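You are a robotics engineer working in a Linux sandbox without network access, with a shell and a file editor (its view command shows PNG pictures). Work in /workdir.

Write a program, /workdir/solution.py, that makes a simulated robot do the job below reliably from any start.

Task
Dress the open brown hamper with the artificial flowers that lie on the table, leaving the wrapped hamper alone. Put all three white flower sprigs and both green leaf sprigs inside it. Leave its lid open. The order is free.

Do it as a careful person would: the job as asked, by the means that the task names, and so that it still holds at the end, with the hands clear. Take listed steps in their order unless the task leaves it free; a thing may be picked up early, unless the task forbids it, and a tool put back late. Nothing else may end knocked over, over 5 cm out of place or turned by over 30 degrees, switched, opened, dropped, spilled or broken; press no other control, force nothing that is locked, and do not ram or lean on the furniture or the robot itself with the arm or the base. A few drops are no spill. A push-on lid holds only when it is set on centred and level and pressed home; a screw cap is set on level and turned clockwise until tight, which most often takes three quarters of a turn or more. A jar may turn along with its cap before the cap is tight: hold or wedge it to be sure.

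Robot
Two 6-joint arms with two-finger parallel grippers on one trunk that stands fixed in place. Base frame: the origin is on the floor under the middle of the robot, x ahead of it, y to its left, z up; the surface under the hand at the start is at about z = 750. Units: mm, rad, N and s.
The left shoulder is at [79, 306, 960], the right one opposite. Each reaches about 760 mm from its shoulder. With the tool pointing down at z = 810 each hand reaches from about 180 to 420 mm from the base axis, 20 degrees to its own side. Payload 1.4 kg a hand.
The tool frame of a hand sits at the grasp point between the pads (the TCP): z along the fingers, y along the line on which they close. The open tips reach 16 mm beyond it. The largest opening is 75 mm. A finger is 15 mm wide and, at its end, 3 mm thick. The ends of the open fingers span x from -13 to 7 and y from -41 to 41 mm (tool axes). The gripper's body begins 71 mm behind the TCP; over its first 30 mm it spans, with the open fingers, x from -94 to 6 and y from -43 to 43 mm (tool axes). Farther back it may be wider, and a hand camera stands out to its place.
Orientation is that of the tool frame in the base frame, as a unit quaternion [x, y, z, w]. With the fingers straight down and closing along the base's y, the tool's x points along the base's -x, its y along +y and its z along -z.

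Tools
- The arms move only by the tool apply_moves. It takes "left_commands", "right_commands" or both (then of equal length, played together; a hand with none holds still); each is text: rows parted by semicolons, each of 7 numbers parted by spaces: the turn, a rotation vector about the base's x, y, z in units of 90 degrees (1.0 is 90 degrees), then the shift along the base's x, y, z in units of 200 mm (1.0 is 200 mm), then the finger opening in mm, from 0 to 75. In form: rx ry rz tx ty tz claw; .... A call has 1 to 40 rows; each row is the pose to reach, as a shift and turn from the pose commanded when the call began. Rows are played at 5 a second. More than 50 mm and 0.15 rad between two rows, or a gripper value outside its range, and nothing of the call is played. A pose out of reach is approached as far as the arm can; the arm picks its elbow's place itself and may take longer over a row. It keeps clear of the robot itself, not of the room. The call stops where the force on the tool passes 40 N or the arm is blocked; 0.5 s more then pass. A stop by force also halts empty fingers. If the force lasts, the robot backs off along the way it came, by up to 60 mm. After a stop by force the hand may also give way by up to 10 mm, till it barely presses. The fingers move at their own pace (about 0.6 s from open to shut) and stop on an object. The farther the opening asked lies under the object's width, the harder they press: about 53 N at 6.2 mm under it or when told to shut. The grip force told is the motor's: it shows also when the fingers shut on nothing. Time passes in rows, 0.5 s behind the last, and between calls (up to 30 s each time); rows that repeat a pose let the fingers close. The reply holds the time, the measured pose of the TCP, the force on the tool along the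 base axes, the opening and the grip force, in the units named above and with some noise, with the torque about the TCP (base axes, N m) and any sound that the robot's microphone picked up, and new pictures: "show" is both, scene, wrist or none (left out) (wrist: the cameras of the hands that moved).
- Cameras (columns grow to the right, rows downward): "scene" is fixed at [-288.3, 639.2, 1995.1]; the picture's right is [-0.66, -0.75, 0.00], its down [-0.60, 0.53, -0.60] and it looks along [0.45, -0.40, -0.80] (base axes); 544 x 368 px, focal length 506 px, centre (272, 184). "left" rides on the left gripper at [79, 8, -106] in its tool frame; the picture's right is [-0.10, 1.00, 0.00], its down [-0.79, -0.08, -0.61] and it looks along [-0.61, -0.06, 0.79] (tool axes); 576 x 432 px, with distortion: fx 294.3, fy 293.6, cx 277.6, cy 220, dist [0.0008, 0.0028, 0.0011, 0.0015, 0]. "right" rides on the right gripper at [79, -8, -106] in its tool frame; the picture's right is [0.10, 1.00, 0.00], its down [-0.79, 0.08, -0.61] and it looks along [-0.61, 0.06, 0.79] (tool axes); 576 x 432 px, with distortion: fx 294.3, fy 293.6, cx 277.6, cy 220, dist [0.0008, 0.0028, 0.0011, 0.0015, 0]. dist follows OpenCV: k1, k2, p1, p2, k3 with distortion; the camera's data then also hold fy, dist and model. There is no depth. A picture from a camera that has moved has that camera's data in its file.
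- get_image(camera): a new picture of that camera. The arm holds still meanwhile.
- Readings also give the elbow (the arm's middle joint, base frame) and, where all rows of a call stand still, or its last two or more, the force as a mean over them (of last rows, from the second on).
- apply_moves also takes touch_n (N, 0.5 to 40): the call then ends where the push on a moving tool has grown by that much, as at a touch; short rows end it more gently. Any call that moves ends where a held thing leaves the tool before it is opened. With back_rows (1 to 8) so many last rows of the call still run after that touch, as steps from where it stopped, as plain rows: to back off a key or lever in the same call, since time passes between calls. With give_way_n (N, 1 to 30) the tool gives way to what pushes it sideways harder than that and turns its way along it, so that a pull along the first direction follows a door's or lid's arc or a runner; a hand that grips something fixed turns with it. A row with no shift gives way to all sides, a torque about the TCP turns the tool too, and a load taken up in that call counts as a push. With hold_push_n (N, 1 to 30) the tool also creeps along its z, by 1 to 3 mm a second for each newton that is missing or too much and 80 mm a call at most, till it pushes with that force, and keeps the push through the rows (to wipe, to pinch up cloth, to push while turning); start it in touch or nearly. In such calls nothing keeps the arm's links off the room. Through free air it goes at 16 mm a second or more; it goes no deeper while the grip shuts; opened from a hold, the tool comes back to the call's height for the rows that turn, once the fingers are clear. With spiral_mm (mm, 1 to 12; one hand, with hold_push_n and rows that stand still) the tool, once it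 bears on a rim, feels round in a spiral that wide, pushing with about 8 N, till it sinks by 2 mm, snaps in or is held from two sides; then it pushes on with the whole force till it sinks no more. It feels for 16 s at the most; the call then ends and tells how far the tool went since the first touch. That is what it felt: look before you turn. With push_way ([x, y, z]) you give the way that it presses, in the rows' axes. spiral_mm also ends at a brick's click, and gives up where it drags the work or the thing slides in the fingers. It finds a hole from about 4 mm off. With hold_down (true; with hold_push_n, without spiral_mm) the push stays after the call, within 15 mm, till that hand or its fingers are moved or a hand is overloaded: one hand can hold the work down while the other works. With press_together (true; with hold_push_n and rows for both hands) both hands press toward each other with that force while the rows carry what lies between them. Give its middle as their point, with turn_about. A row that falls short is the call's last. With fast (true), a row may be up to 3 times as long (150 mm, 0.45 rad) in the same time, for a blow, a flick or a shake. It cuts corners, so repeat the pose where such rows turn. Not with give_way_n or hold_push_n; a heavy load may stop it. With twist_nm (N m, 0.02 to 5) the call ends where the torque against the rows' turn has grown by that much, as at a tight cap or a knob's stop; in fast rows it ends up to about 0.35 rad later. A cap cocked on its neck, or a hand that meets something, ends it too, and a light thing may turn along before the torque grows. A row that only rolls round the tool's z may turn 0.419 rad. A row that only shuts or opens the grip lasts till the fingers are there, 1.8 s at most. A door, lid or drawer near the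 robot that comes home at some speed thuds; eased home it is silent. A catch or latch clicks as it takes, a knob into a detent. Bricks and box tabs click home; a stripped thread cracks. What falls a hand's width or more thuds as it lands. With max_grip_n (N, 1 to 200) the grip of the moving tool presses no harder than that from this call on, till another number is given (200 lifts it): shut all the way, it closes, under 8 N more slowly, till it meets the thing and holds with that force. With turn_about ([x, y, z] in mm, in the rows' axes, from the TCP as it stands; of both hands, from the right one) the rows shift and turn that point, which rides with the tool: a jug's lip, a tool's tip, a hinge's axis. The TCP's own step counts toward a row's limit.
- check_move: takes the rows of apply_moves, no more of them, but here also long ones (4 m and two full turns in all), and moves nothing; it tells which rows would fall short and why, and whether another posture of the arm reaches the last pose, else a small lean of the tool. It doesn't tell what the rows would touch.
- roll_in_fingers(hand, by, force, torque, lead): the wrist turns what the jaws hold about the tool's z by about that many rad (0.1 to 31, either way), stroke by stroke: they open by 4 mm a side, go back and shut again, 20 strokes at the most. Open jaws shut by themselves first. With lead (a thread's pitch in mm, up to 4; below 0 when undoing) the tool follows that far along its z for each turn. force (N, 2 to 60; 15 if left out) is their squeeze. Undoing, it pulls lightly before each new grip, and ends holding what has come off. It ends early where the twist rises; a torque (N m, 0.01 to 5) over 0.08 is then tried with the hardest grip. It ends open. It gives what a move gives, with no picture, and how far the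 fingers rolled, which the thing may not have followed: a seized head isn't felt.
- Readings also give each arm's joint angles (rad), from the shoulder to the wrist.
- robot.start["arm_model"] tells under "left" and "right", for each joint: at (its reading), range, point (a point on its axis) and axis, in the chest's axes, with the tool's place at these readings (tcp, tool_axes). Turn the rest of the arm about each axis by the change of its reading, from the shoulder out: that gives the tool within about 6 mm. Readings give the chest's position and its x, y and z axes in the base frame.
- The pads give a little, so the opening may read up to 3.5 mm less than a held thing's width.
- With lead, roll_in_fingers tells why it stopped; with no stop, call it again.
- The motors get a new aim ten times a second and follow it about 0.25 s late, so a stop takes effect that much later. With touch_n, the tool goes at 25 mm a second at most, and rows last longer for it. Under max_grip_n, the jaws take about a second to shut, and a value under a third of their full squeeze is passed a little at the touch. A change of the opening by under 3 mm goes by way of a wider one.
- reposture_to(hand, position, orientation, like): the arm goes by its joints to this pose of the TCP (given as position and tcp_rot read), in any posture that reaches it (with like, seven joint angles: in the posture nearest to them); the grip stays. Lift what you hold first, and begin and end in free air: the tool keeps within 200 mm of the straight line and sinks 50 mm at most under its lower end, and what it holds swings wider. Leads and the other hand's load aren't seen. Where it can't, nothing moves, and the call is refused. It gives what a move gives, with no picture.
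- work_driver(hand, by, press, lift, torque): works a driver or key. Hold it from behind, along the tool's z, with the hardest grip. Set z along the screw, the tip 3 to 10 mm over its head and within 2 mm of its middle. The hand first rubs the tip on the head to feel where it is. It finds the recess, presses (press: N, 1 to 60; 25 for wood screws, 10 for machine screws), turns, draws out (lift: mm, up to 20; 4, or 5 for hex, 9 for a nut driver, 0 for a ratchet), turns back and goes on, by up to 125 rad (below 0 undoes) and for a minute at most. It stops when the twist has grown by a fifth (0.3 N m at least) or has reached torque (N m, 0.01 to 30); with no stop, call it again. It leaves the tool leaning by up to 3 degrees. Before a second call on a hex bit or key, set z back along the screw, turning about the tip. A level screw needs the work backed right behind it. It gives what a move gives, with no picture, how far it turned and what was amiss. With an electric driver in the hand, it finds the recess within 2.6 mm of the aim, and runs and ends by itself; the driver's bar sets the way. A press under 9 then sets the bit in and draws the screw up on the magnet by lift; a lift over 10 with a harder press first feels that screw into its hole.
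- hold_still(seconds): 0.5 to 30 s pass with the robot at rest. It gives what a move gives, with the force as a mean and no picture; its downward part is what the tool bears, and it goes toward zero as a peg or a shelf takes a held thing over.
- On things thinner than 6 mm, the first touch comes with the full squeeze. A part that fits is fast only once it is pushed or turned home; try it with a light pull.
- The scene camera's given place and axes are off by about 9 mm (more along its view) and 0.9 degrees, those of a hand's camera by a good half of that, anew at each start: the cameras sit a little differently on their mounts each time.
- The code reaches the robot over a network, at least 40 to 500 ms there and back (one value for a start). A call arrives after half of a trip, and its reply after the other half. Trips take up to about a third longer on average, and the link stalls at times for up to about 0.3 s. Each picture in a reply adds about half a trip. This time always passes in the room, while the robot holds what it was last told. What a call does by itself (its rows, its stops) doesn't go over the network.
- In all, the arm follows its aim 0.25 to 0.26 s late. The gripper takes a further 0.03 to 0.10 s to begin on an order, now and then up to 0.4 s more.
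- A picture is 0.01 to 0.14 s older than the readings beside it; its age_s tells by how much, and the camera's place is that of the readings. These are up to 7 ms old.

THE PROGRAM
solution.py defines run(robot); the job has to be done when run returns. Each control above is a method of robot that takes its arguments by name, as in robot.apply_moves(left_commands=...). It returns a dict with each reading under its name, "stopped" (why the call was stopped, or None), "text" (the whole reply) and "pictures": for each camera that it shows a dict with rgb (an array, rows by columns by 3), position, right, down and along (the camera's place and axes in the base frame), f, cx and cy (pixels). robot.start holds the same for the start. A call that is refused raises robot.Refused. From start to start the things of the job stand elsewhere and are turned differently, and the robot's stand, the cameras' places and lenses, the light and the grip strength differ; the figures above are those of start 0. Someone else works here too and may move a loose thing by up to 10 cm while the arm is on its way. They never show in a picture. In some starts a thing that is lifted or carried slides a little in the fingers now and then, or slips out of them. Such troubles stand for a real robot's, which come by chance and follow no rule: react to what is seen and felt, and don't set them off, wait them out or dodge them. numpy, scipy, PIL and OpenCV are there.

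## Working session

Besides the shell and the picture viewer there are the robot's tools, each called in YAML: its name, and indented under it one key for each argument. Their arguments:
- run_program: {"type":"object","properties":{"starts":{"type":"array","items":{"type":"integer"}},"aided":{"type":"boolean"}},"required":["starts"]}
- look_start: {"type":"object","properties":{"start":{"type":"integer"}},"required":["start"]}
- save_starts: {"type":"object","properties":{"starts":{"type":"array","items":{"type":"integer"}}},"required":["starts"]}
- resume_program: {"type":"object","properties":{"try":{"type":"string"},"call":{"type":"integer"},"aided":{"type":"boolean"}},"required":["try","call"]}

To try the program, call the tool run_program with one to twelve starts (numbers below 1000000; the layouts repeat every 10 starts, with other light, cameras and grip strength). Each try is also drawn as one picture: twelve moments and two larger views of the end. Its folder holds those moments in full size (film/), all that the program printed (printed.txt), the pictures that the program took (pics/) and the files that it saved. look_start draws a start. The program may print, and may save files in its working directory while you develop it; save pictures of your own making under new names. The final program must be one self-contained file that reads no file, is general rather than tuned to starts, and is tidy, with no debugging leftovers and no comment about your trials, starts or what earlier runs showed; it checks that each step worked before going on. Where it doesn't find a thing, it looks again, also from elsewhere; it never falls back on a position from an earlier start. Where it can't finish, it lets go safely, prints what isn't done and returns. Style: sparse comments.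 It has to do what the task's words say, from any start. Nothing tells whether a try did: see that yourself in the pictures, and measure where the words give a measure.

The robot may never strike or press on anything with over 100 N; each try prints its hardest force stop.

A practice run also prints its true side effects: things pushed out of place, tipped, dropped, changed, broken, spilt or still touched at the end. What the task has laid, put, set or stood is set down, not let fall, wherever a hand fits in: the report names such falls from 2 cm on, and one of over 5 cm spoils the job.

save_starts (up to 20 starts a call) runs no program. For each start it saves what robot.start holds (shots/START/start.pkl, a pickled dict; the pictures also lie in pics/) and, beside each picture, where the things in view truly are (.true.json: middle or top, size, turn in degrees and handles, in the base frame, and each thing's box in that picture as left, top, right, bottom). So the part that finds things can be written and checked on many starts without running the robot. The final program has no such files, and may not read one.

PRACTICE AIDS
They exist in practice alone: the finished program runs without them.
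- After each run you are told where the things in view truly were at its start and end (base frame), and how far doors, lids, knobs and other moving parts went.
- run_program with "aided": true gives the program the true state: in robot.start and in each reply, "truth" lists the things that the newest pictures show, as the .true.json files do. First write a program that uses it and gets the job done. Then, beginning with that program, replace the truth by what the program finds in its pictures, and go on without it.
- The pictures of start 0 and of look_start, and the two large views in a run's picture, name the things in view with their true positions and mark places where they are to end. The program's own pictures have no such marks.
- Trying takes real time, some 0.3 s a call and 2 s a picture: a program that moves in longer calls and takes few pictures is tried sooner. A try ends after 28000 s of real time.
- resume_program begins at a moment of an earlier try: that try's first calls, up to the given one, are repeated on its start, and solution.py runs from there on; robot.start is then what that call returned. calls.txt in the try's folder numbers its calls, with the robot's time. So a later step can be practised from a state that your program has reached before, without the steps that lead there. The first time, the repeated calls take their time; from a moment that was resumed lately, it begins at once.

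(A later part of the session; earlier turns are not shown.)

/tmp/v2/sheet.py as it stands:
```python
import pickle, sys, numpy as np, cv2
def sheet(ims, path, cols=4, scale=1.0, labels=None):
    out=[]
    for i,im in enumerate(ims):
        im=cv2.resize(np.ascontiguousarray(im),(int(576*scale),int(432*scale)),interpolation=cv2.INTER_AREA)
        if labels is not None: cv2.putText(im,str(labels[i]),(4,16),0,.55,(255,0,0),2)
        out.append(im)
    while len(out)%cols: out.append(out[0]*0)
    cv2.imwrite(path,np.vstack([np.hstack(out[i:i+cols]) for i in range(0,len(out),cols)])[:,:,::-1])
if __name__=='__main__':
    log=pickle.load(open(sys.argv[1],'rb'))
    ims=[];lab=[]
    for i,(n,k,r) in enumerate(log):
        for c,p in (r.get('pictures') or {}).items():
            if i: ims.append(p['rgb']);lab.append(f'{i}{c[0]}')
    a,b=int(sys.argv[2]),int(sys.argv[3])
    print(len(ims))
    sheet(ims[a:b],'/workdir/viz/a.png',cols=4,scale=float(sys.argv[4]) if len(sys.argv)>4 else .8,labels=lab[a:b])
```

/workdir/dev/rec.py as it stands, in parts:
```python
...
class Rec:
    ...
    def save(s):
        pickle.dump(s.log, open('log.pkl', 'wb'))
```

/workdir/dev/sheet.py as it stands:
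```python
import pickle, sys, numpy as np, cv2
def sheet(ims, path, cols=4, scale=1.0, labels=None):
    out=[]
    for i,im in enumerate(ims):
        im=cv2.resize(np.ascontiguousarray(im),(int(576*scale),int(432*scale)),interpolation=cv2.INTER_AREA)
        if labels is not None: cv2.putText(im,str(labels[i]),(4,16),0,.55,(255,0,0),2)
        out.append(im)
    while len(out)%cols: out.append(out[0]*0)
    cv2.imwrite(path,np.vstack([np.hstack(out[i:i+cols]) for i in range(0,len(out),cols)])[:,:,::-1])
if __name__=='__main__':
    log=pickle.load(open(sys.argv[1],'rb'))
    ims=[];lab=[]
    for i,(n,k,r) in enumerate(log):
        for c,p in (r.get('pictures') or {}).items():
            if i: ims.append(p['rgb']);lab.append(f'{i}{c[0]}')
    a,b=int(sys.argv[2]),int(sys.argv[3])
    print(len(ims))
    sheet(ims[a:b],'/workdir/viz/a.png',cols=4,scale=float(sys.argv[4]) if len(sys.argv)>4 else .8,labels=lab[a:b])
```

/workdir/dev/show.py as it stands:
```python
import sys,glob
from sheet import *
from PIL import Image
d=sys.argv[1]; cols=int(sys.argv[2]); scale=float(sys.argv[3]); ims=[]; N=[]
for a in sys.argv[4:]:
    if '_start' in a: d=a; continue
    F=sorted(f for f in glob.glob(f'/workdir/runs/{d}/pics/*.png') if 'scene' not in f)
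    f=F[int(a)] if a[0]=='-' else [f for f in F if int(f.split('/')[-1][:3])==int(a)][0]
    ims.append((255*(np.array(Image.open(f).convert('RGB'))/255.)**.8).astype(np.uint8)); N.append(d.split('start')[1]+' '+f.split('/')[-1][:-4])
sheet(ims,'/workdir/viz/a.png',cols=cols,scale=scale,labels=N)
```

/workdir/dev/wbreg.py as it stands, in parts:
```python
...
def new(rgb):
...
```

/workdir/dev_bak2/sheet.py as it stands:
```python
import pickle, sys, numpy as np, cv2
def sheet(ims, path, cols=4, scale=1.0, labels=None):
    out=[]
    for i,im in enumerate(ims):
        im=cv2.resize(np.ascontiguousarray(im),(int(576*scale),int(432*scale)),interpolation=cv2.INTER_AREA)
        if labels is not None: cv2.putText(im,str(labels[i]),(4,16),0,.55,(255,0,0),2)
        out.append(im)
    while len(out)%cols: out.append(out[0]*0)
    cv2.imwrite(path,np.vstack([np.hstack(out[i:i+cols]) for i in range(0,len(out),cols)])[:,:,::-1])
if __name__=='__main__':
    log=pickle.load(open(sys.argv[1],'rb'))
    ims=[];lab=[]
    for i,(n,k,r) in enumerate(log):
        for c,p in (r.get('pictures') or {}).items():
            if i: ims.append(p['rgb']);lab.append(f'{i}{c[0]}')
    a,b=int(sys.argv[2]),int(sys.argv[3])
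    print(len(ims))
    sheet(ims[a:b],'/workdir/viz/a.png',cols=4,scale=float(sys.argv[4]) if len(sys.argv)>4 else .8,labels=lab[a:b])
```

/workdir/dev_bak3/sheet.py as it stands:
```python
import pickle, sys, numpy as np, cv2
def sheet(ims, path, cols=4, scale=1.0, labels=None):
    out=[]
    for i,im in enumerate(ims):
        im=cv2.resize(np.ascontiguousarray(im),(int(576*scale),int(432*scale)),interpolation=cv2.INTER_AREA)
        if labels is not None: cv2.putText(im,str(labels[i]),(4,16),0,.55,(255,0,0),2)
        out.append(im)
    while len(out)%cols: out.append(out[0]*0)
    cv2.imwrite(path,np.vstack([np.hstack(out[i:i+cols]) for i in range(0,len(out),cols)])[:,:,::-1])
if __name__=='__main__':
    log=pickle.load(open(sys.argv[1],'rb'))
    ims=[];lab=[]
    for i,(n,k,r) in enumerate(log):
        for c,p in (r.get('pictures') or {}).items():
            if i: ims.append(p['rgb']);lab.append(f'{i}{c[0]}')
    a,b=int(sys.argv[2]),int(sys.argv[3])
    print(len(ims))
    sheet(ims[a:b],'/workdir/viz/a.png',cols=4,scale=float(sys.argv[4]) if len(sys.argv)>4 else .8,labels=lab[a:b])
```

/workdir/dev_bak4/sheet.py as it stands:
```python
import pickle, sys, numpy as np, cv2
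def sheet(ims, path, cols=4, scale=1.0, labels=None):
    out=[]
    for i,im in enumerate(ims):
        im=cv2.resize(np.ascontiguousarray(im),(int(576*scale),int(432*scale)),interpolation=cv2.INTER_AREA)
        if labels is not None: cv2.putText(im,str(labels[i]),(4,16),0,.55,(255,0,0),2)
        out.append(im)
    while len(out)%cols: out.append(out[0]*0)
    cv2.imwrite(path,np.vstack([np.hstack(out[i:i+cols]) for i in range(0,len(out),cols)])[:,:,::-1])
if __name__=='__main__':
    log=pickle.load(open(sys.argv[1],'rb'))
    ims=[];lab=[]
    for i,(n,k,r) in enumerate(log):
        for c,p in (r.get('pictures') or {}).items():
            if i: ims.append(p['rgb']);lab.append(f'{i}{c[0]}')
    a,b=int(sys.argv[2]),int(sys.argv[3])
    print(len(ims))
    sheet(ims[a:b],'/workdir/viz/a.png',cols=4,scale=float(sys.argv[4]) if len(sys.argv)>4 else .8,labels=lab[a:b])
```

View /workdir/viz/b.png

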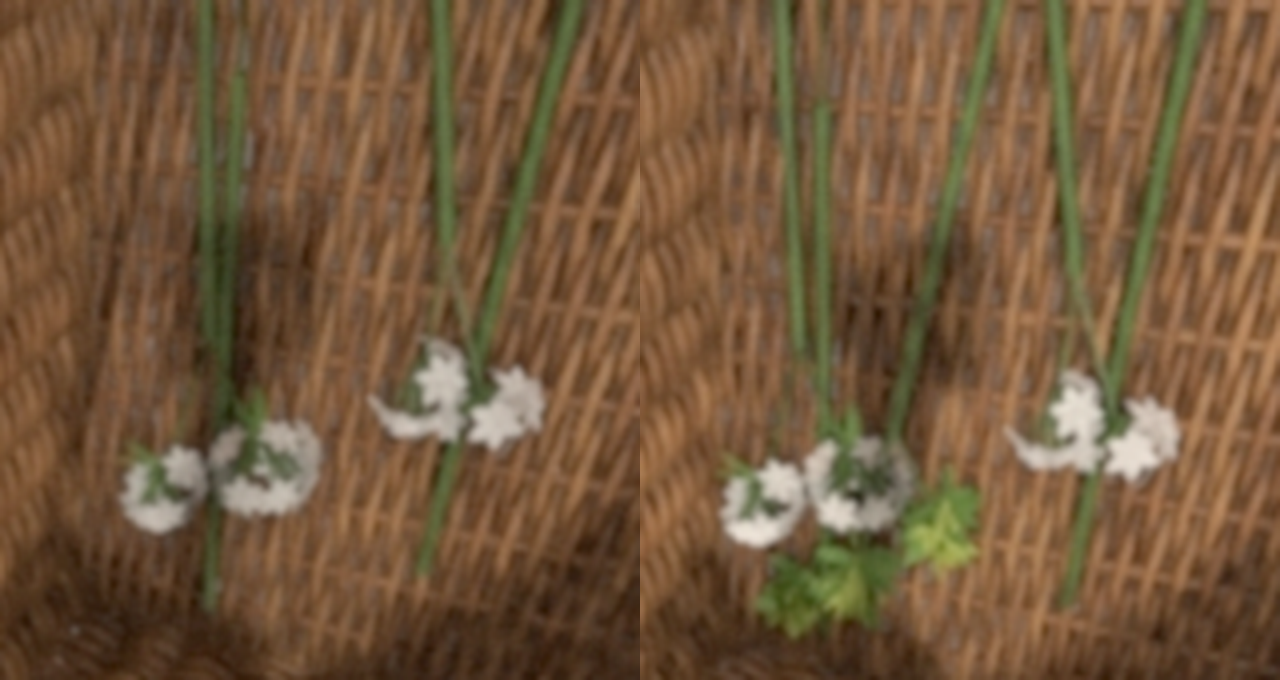

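run_program:
  starts: [71096,71108,71219]

```text
start 71096: the program ran to its end; ended at 299 s after 87 calls; force stops 0; side effects: none; picture: runs/043_start71096/film.png
truly, at the start (base frame, mm): white flower sprig middle [528.0, 400.0, 757.0], turned 48.0 degrees; brown hamper middle [453.0, 45.0, 812.0], turned -166.0 degrees; white flower sprig middle [550.0, 352.0, 755.0], turned -90.0 degrees; white flower sprig middle [490.0, -252.0, 757.0], turned -3.0 degrees; leaf sprig middle [506.0, -150.0, 755.0], turned -90.0 degrees; leaf sprig middle [569.0, -289.0, 756.0], turned 4.0 degrees; tea tin lid middle [645.0, -470.0, 857.0], turned -90.0 degrees; tea tin middle [645.0, -470.0, 806.0], turned -90.0 degrees; large brocade gift tub middle [754.0, -308.0, 900.0], turned 7.0 degrees; lid middle [645.0, -555.0, 849.0], turned -90.0 degrees; lemon tart box middle [753.0, -254.0, 887.0], turned 5.0 degrees; sponge middle [670.0, 560.0, 766.0]; orange marmalade jar middle [645.0, -555.0, 801.0], turned -90.0 degrees; lid middle [645.0, -640.0, 842.0], turned -90.0 degrees; brown hamper lid middle [583.0, 78.0, 971.0], turned to 110.0 degrees (shut 0.0, open 110.0); honey jar middle [645.0, -640.0, 798.0], turned -90.0 degrees
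truly, at the end (base frame, mm): white flower sprig middle [442.0, 26.0, 771.0], turned -166.0 degrees; brown hamper middle [453.0, 45.0, 812.0], turned -166.0 degrees; white flower sprig middle [472.0, 20.0, 772.0], turned 174.0 degrees; white flower sprig middle [462.0, 54.0, 764.0], turned -160.0 degrees; leaf sprig middle [463.0, 31.0, 762.0], turned -159.0 degrees; leaf sprig middle [471.0, 54.0, 763.0], turned 28.0 degrees
truly, parts that move: brown hamper lid turns from 0 (shut) to 110 (open) degrees: 110 at the start, 110 to 110 on the way, 110 at the end; packed hamper lid turns from 0 (shut) to 110 (open) degrees: 109.5 at the start, 109.5 to 109.5 on the way, 109.5 at the end
Done: the sprigs are in the hamper

start 71108: the program ran to its end; ended at 345 s after 93 calls; force stops 0; side effects: none; picture: runs/043_start71108/film.png
truly, at the start (base frame, mm): white flower sprig middle [428.0, 400.0, 757.0], turned 48.0 degrees; brown hamper middle [391.0, 136.0, 812.0], turned -161.0 degrees; white flower sprig middle [450.0, 352.0, 755.0], turned -90.0 degrees; white flower sprig middle [390.0, -252.0, 757.0], turned -3.0 degrees; leaf sprig middle [406.0, -150.0, 755.0], turned -90.0 degrees; leaf sprig middle [469.0, -289.0, 756.0], turned 4.0 degrees; tea tin lid middle [545.0, -470.0, 857.0], turned -90.0 degrees; tea tin middle [545.0, -470.0, 806.0], turned -90.0 degrees; large brocade gift tub middle [654.0, -308.0, 900.0], turned 7.0 degrees; lemon tart box middle [653.0, -254.0, 887.0], turned 5.0 degrees; sponge middle [570.0, 560.0, 766.0]; lid middle [545.0, -555.0, 849.0], turned -90.0 degrees; orange marmalade jar middle [545.0, -555.0, 801.0], turned -90.0 degrees; small brocade gift tub middle [734.0, -316.0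, 908.0], turned 8.0 degrees; shrink film middle [726.0, -211.0, 903.0]; florist foam block middle [731.0, -241.0, 839.0], turned -81.0 degrees
truly, at the end (base frame, mm): white flower sprig middle [383.0, 113.0, 773.0], turned -141.0 degrees; brown hamper middle [391.0, 136.0, 812.0], turned -161.0 degrees; white flower sprig middle [370.0, 101.0, 762.0], turned -176.0 degrees; white flower sprig middle [410.0, 143.0, 792.0], turned 29.0 degrees; leaf sprig middle [442.0, 129.0, 762.0], turned 16.0 degrees; leaf sprig middle [414.0, 138.0, 772.0], turned -173.0 degrees; tea tin lid middle [545.0, -470.0, 857.0], turned -90.0 degrees; lid middle [545.0, -555.0, 849.0], turned -90.0 degrees; tea tin middle [545.0, -470.0, 806.0], turned -90.0 degrees; orange marmalade jar middle [545.0, -555.0, 801.0], turned -90.0 degrees; lid middle [545.0, -640.0, 842.0], turned -90.0 degrees; brown hamper lid middle [518.0, 180.0, 971.0], turned to 110.0 degrees (shut 0.0, open 110.0)
truly, parts that move: brown hamper lid turns from 0 (shut) to 110 (open) degrees: 110 at the start, 110 to 110 on the way, 110 at the end; packed hamper lid turns from 0 (shut) to 110 (open) degrees: 109.5 at the start, 109.5 to 109.5 on the way, 109.5 at the end
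Done: the sprigs are in the hamper

start 71219: the program ran to its end; ended at 283 s after 84 calls; force stops 0; side effects: none; picture: runs/043_start71219/film.png
truly, at the start (base frame, mm): white flower sprig middle [478.0, 350.0, 757.0], turned 48.0 degrees; brown hamper middle [423.0, 13.0, 812.0], turned -154.0 degrees; white flower sprig middle [500.0, 302.0, 755.0], turned -90.0 degrees; white flower sprig middle [440.0, -302.0, 757.0], turned -3.0 degrees; leaf sprig middle [456.0, -200.0, 755.0], turned -90.0 degrees; leaf sprig middle [519.0, -339.0, 756.0], turned 4.0 degrees; brown hamper lid middle [544.0, 71.0, 971.0], turned to 110.0 degrees (shut 0.0, open 110.0); tea tin lid middle [595.0, -520.0, 857.0], turned -90.0 degrees; tape dispenser middle [695.0, 275.0, 895.0], turned -90.0 degrees; lemon tart box middle [703.0, -304.0, 887.0], turned 5.0 degrees; tea tin middle [595.0, -520.0, 806.0], turned -90.0 degrees; large brocade gift tub middle [704.0, -358.0, 900.0], turned 7.0 degrees; prayer mat case middle [705.0, -211.0, 954.0], turned 21.0 degrees; sponge middle [620.0, 510.0, 766.0]; lid middle [595.0, -605.0, 849.0], turned -90.0 degrees; orange marmalade jar middle [595.0, -605.0, 801.0], turned -90.0 degrees
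truly, at the end (base frame, mm): white flower sprig middle [389.0, -10.0, 764.0], turned 32.0 degrees; brown hamper middle [423.0, 13.0, 812.0], turned -154.0 degrees; white flower sprig middle [405.0, -35.0, 770.0], turned 176.0 degrees; white flower sprig middle [454.0, 14.0, 764.0], turned 34.0 degrees; leaf sprig middle [426.0, -12.0, 762.0], turned 45.0 degrees; leaf sprig middle [432.0, 1.0, 765.0], turned 11.0 degrees; tea tin lid middle [595.0, -520.0, 857.0], turned -90.0 degrees; tea tin middle [595.0, -520.0, 806.0], turned -90.0 degrees; lid middle [595.0, -605.0, 849.0], turned -90.0 degrees
truly, parts that move: brown hamper lid turns from 0 (shut) to 110 (open) degrees: 110 at the start, 110 to 110 on the way, 110 at the end; packed hamper lid turns from 0 (shut) to 110 (open) degrees: 109.5 at the start, 109.5 to 109.5 on the way, 109.5 at the end; spray bottle trigger turns from 0 (shut) to 20 (open) degrees: -0 at the start, -0 to -0 on the way, -0 at the end
Done: the sprigs are in the hamper
```

```bash
cd /workdir/dev; export OMP_NUM_THREADS=1; ls ../runs/043_start71108/pics | grep -v json | grep -v scene | tr '\n' ' '; cat ../runs/043_start71108/printed.txt; python3 show.py 043_start71108 3 0.85 -1 -2 -3 -4 -5 -6 -7 -8 -9; ls ../runs/043_start71108/film
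```

```text
000_left.png 000_right.png 006_left.png 011_right.png 014_right.png 017_right.png 018_right.png 026_right.png 032_right.png 039_left.png 042_left.png 043_left.png 051_left.png 057_left.png 063_right.png 064_right.png 065_right.png 072_right.png 077_right.png 080_right.png 081_right.png 082_right.png 089_right.png 094_right.png 099_left.png 101_left.png 102_left.png 103_left.png 109_left.png 114_left.png Done: the sprigs are in the hamper
00_0s.png
01_28s.png
02_49s.png
03_66s.png
04_93s.png
05_122s.png
06_146s.png
07_175s.png
08_217s.png
09_253s.png
10_300s.png
11_345s.png
```

View /workdir/viz/a.png

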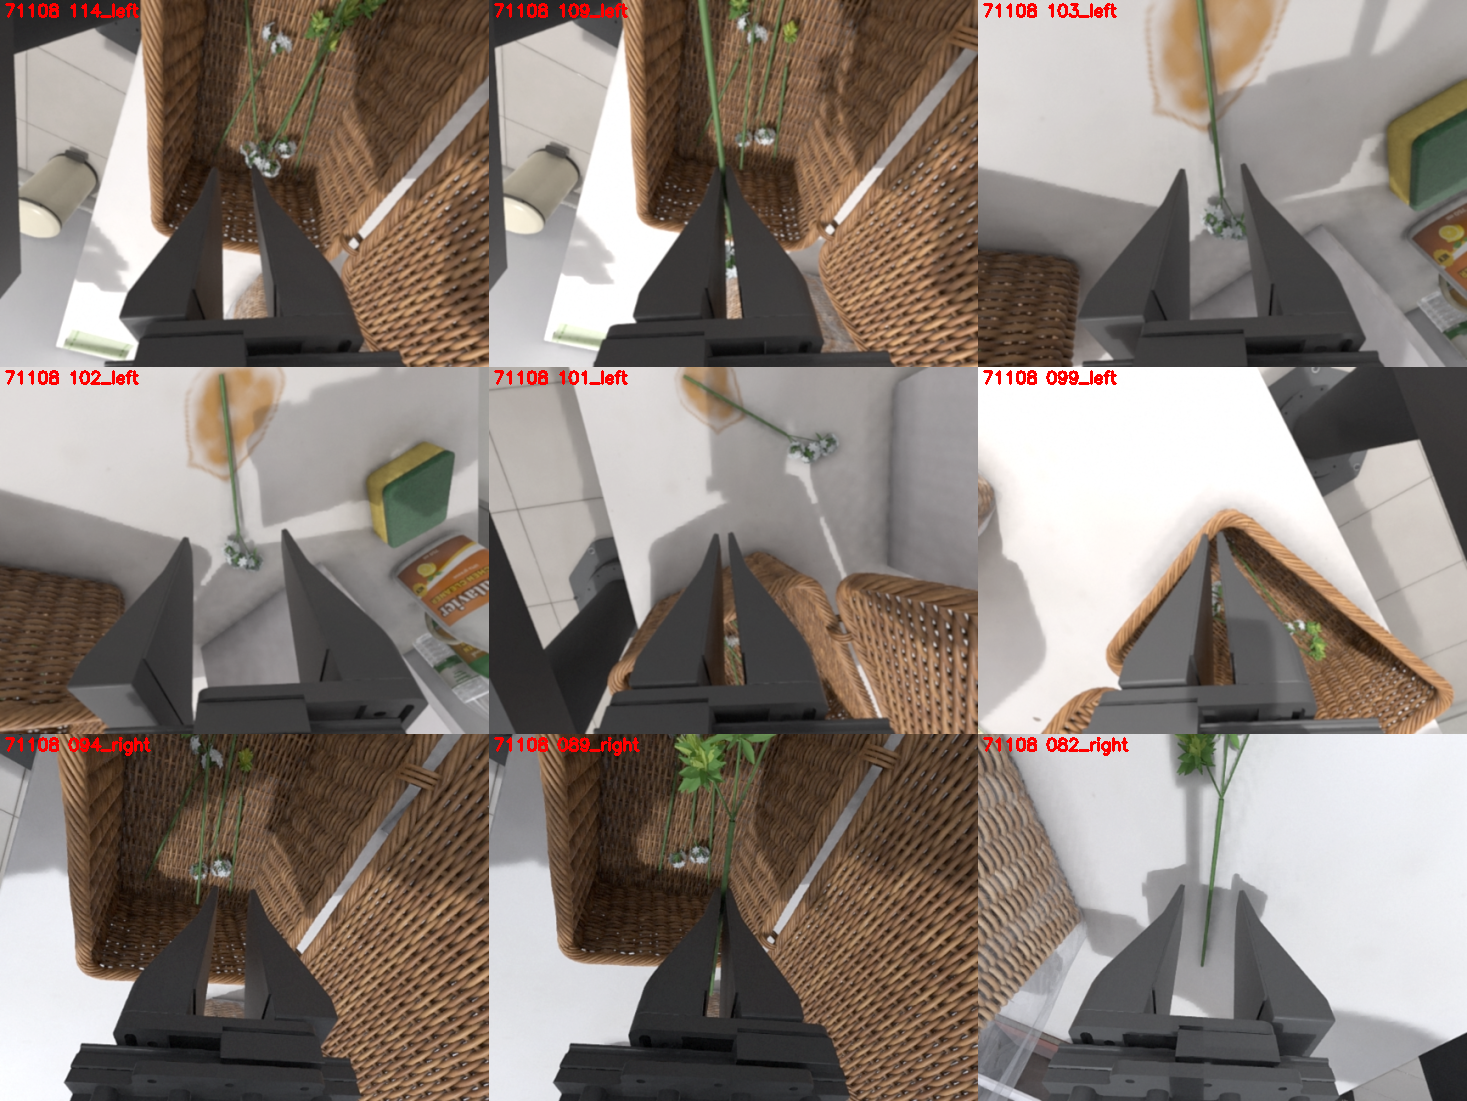

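View /workdir/runs/043_start71108/film.png

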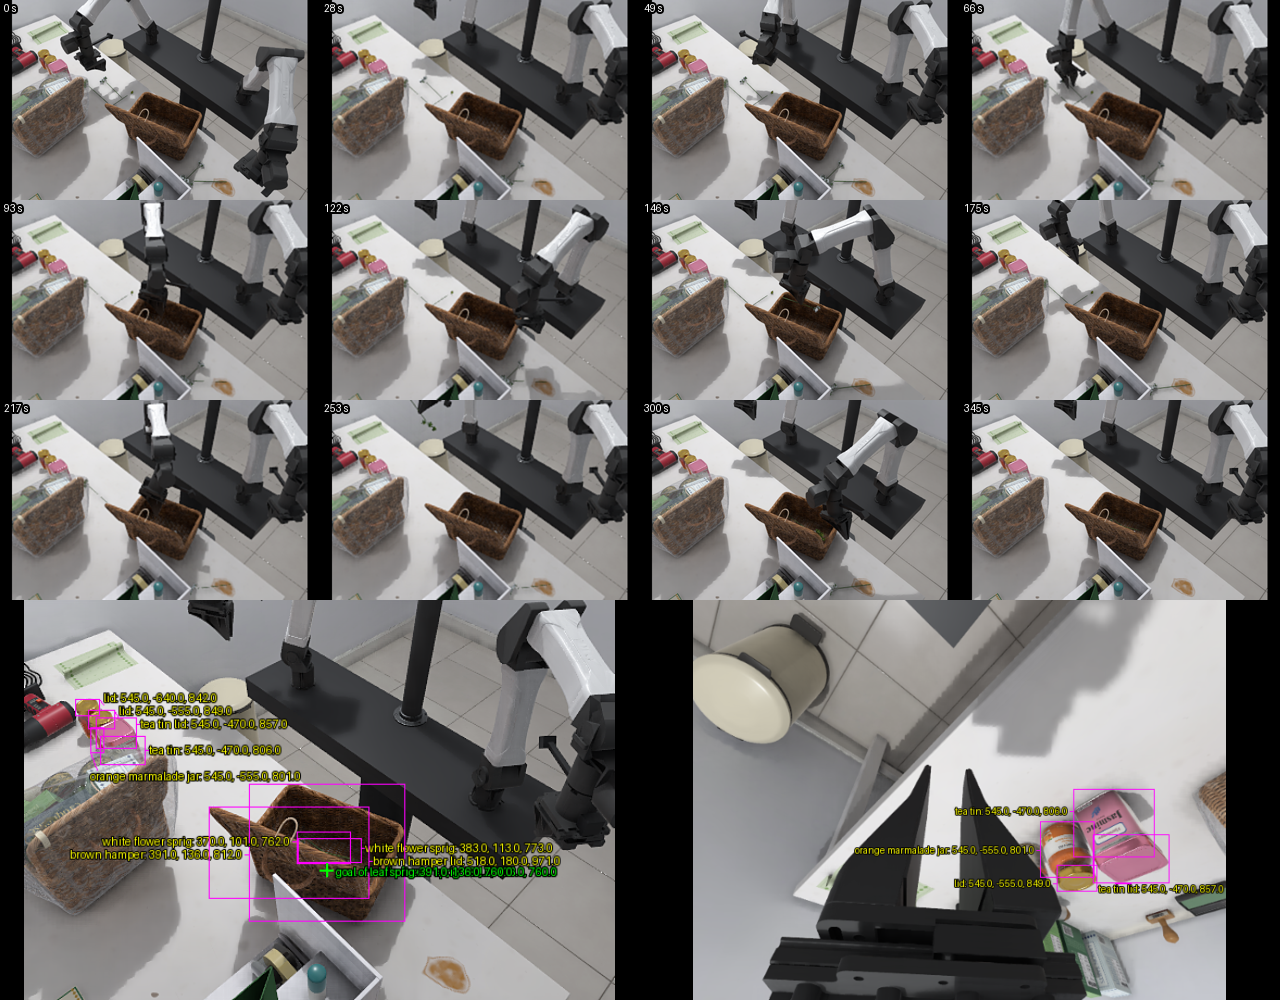

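```bash
cd /workdir; python3 -c "
from PIL import Image
import numpy as np
P='runs/043_start71108/pics/'
def crop(f,box,s):
    im=Image.open(P+f).convert('RGB').crop(box)
    im=Image.fromarray((255*(np.array(im)/255.)**.75).astype('uint8'))
    return im.resize((im.width*s,im.height*s),Image.LANCZOS)
a=crop('109_left.png',(200,0,440,230),3); b=crop('114_left.png',(220,0,460,230),3)
o=Image.new('RGB',(1440,690)); o.paste(a,(0,0)); o.paste(b,(720,0)); o.save('viz/b.png')
"; cmp solution.py dev/final_v7.txt && echo same; grep -nE "open\(|truth|pickle|imwrite|\.save\(|imread|np\.load" solution.py; grep -n "^import\|^from" solution.py; grep -n "print(" solution.py; grep -c "#" solution.py; grep -n "#" solution.py | head -60
```

```text
same
8:from copy import copy
9:from dataclasses import dataclass, replace
11:import cv2
12:import numpy as np
13:from scipy.spatial import ConvexHull
14:from scipy.spatial.transform import Rotation as Rot
1464:                print(f'Step given up: {trouble}')
1482:                    print(f'Not done: the {hand} arm is not parked')
1484:            print(f'Not done: only {len(self.laid)} of the {SPRIG_COUNT} sprigs are known to be in the hamper')
1486:            print('Done: the sprigs are in the hamper')
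14
48:# ---------------------------------------------------------------- arm
55:STAND, MAST = (140., 892.), (-75., 35.)  # front, with a margin, and top; x and radius
155:# ---------------------------------------------------------------- hamper
157:# The hamper's own frame: origin on the table under its middle, the lid on the -x side.
225:# ---------------------------------------------------------------- pictures
486:# ---------------------------------------------------------------- sprigs
678:# ---------------------------------------------------------------- planning
718:        self.berth = dict.fromkeys(HANDS, 30.)  # kept from the hamper, on top of the clearance, till the hand sees it
810:    rise = UP - np.tan(roll)[:, None] * heading(yaw + np.pi / 2)  # keeps the stem in view between the fingers
816:    cost += 3 * ramp(tip[:, 1] * np.sign(ROOT[hand][1]), 0, -80)  # reaching across, an arm's offsets are less sure
982:# ---------------------------------------------------------------- moving
1092:# ---------------------------------------------------------------- the job
1164:            self.suspected |= self.suspect(before)  # what lay in it may have stayed behind
1305:            sprig = seen_again(12, may_hide=x[2] > .5)  # seen from so low down, the head can cover the stem
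```

View /workdir/viz/b.png

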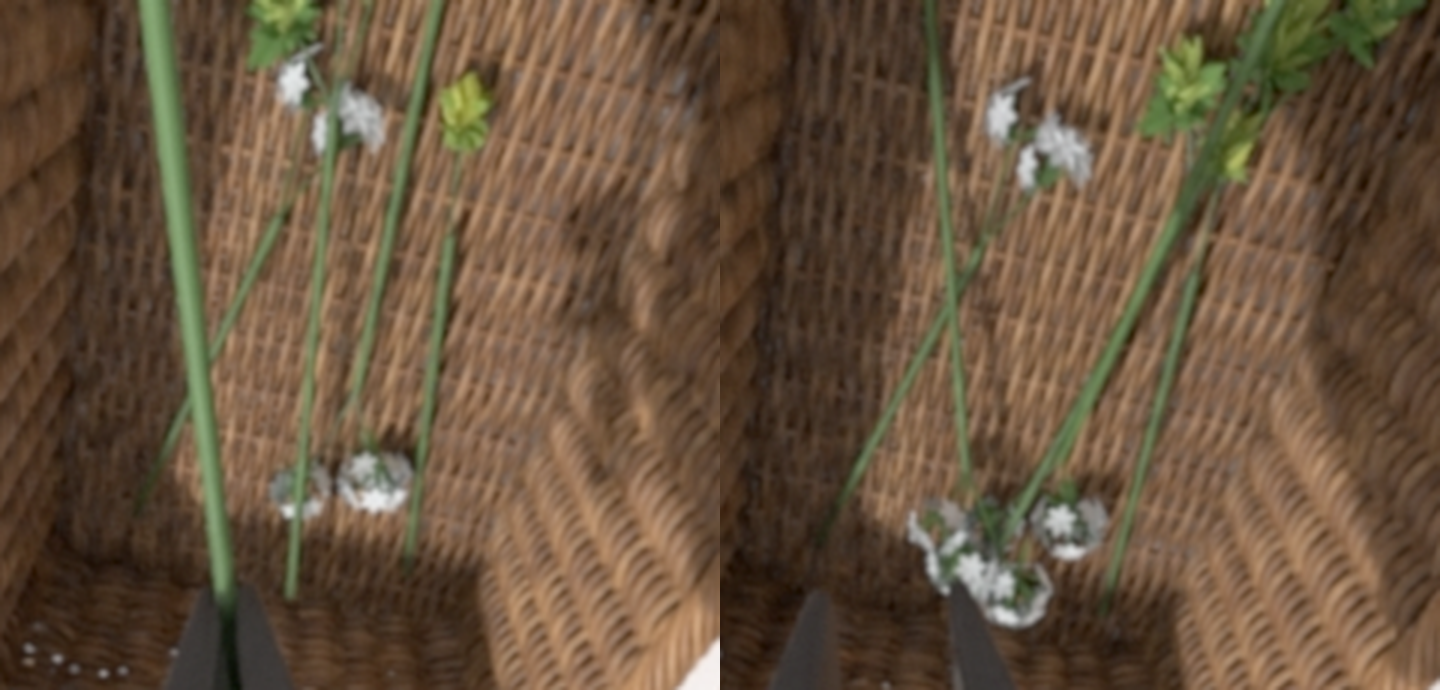

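```bash
cd /workdir; for d in runs/*/; do t=$(tail -1 $d/printed.txt 2>/dev/null | cut -c1-70); case "$t" in Done*) ;; *) echo "$d :: $t";; esac; done | head -70
```

```text
runs/002_start0/ :: left t 53.0 to [ 330  200 1020] err [ 0.1  1.1 -4.1] [0.2 0.7 0.3] F [
runs/003_start5/ :: left t 89.7 to [ 300  130 1020] err [-4.2 -0.5 -0.1] [-0.1  0.3 -0.9] 
runs/004_start0/ :: cpu 20.31913949
runs/005_start1/ :: Refused: 75.1 is not a number from 0 to 75
runs/005_start2/ :: cpu 34.118520131
runs/005_start3/ :: Refused: 75.1 is not a number from 0 to 75
runs/005_start4/ :: cpu 17.806544947
runs/006_start21/ :: 5 of 5 sprigs are in the hamper
runs/006_start23/ :: 5 of 5 sprigs are in the hamper
runs/006_start25/ :: 5 of 5 sprigs are in the hamper
runs/006_start27/ :: <run_path>.Trouble: the left arm met something
runs/007_start32/ :: 5 of 5 sprigs are in the hamper
runs/007_start34/ :: 5 of 5 sprigs are in the hamper
runs/007_start36/ :: 5 of 5 sprigs are in the hamper
runs/007_start37/ :: 5 of 5 sprigs are in the hamper
runs/007_start38/ :: 5 of 5 sprigs are in the hamper
runs/007_start39/ :: 5 of 5 sprigs are in the hamper
runs/008_start27/ :: 5 of 5 sprigs are in the hamper
runs/008_start40/ :: 5 of 5 sprigs are in the hamper
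runs/008_start43/ :: 5 of 5 sprigs are in the hamper
runs/008_start45/ :: 5 of 5 sprigs are in the hamper
runs/015_start86/ :: Not done: only 4 of the 5 sprigs are known to be in the hamper
runs/015_start89/ :: Not done: only 4 of the 5 sprigs are known to be in the hamper
runs/017_start89/ :: Not done: only 0 of the 1 sprigs are known to be in the hamper
runs/021_start9787/ :: None []
runs/022_start9787/ :: None []
runs/023_start9787/ :: stopped in row 16 (left hand): the arm was blocked (arm near the robot
runs/024_start21423/ :: Not done: only 2 of the 5 sprigs are known to be in the hamper
runs/025_start21423/ :: stopped for diagnosis
runs/028_start30013/ :: stopped for diagnosis
runs/029_start30013/ :: 30 0 [404.3, -123.6, 776.5] [1.2, -3.8, -1.5] 0.0 None
runs/033_start40786/ :: stopped for diagnosis
runs/034_start40786/ :: to [468.2, -150.6, 1034.0] [-5.1, -0.1, -2.6] None
runs/035_start40786/ :: chest axes: [[1.0, 0.0, 0.0], [0.0, 1.0, 0.0], [0.0, 0.0, 1.0]]
runs/036_start40786/ :: 7 54.1 [481.2, -80.5, 927.2] [2.8, 5.2, -0.3] None
```

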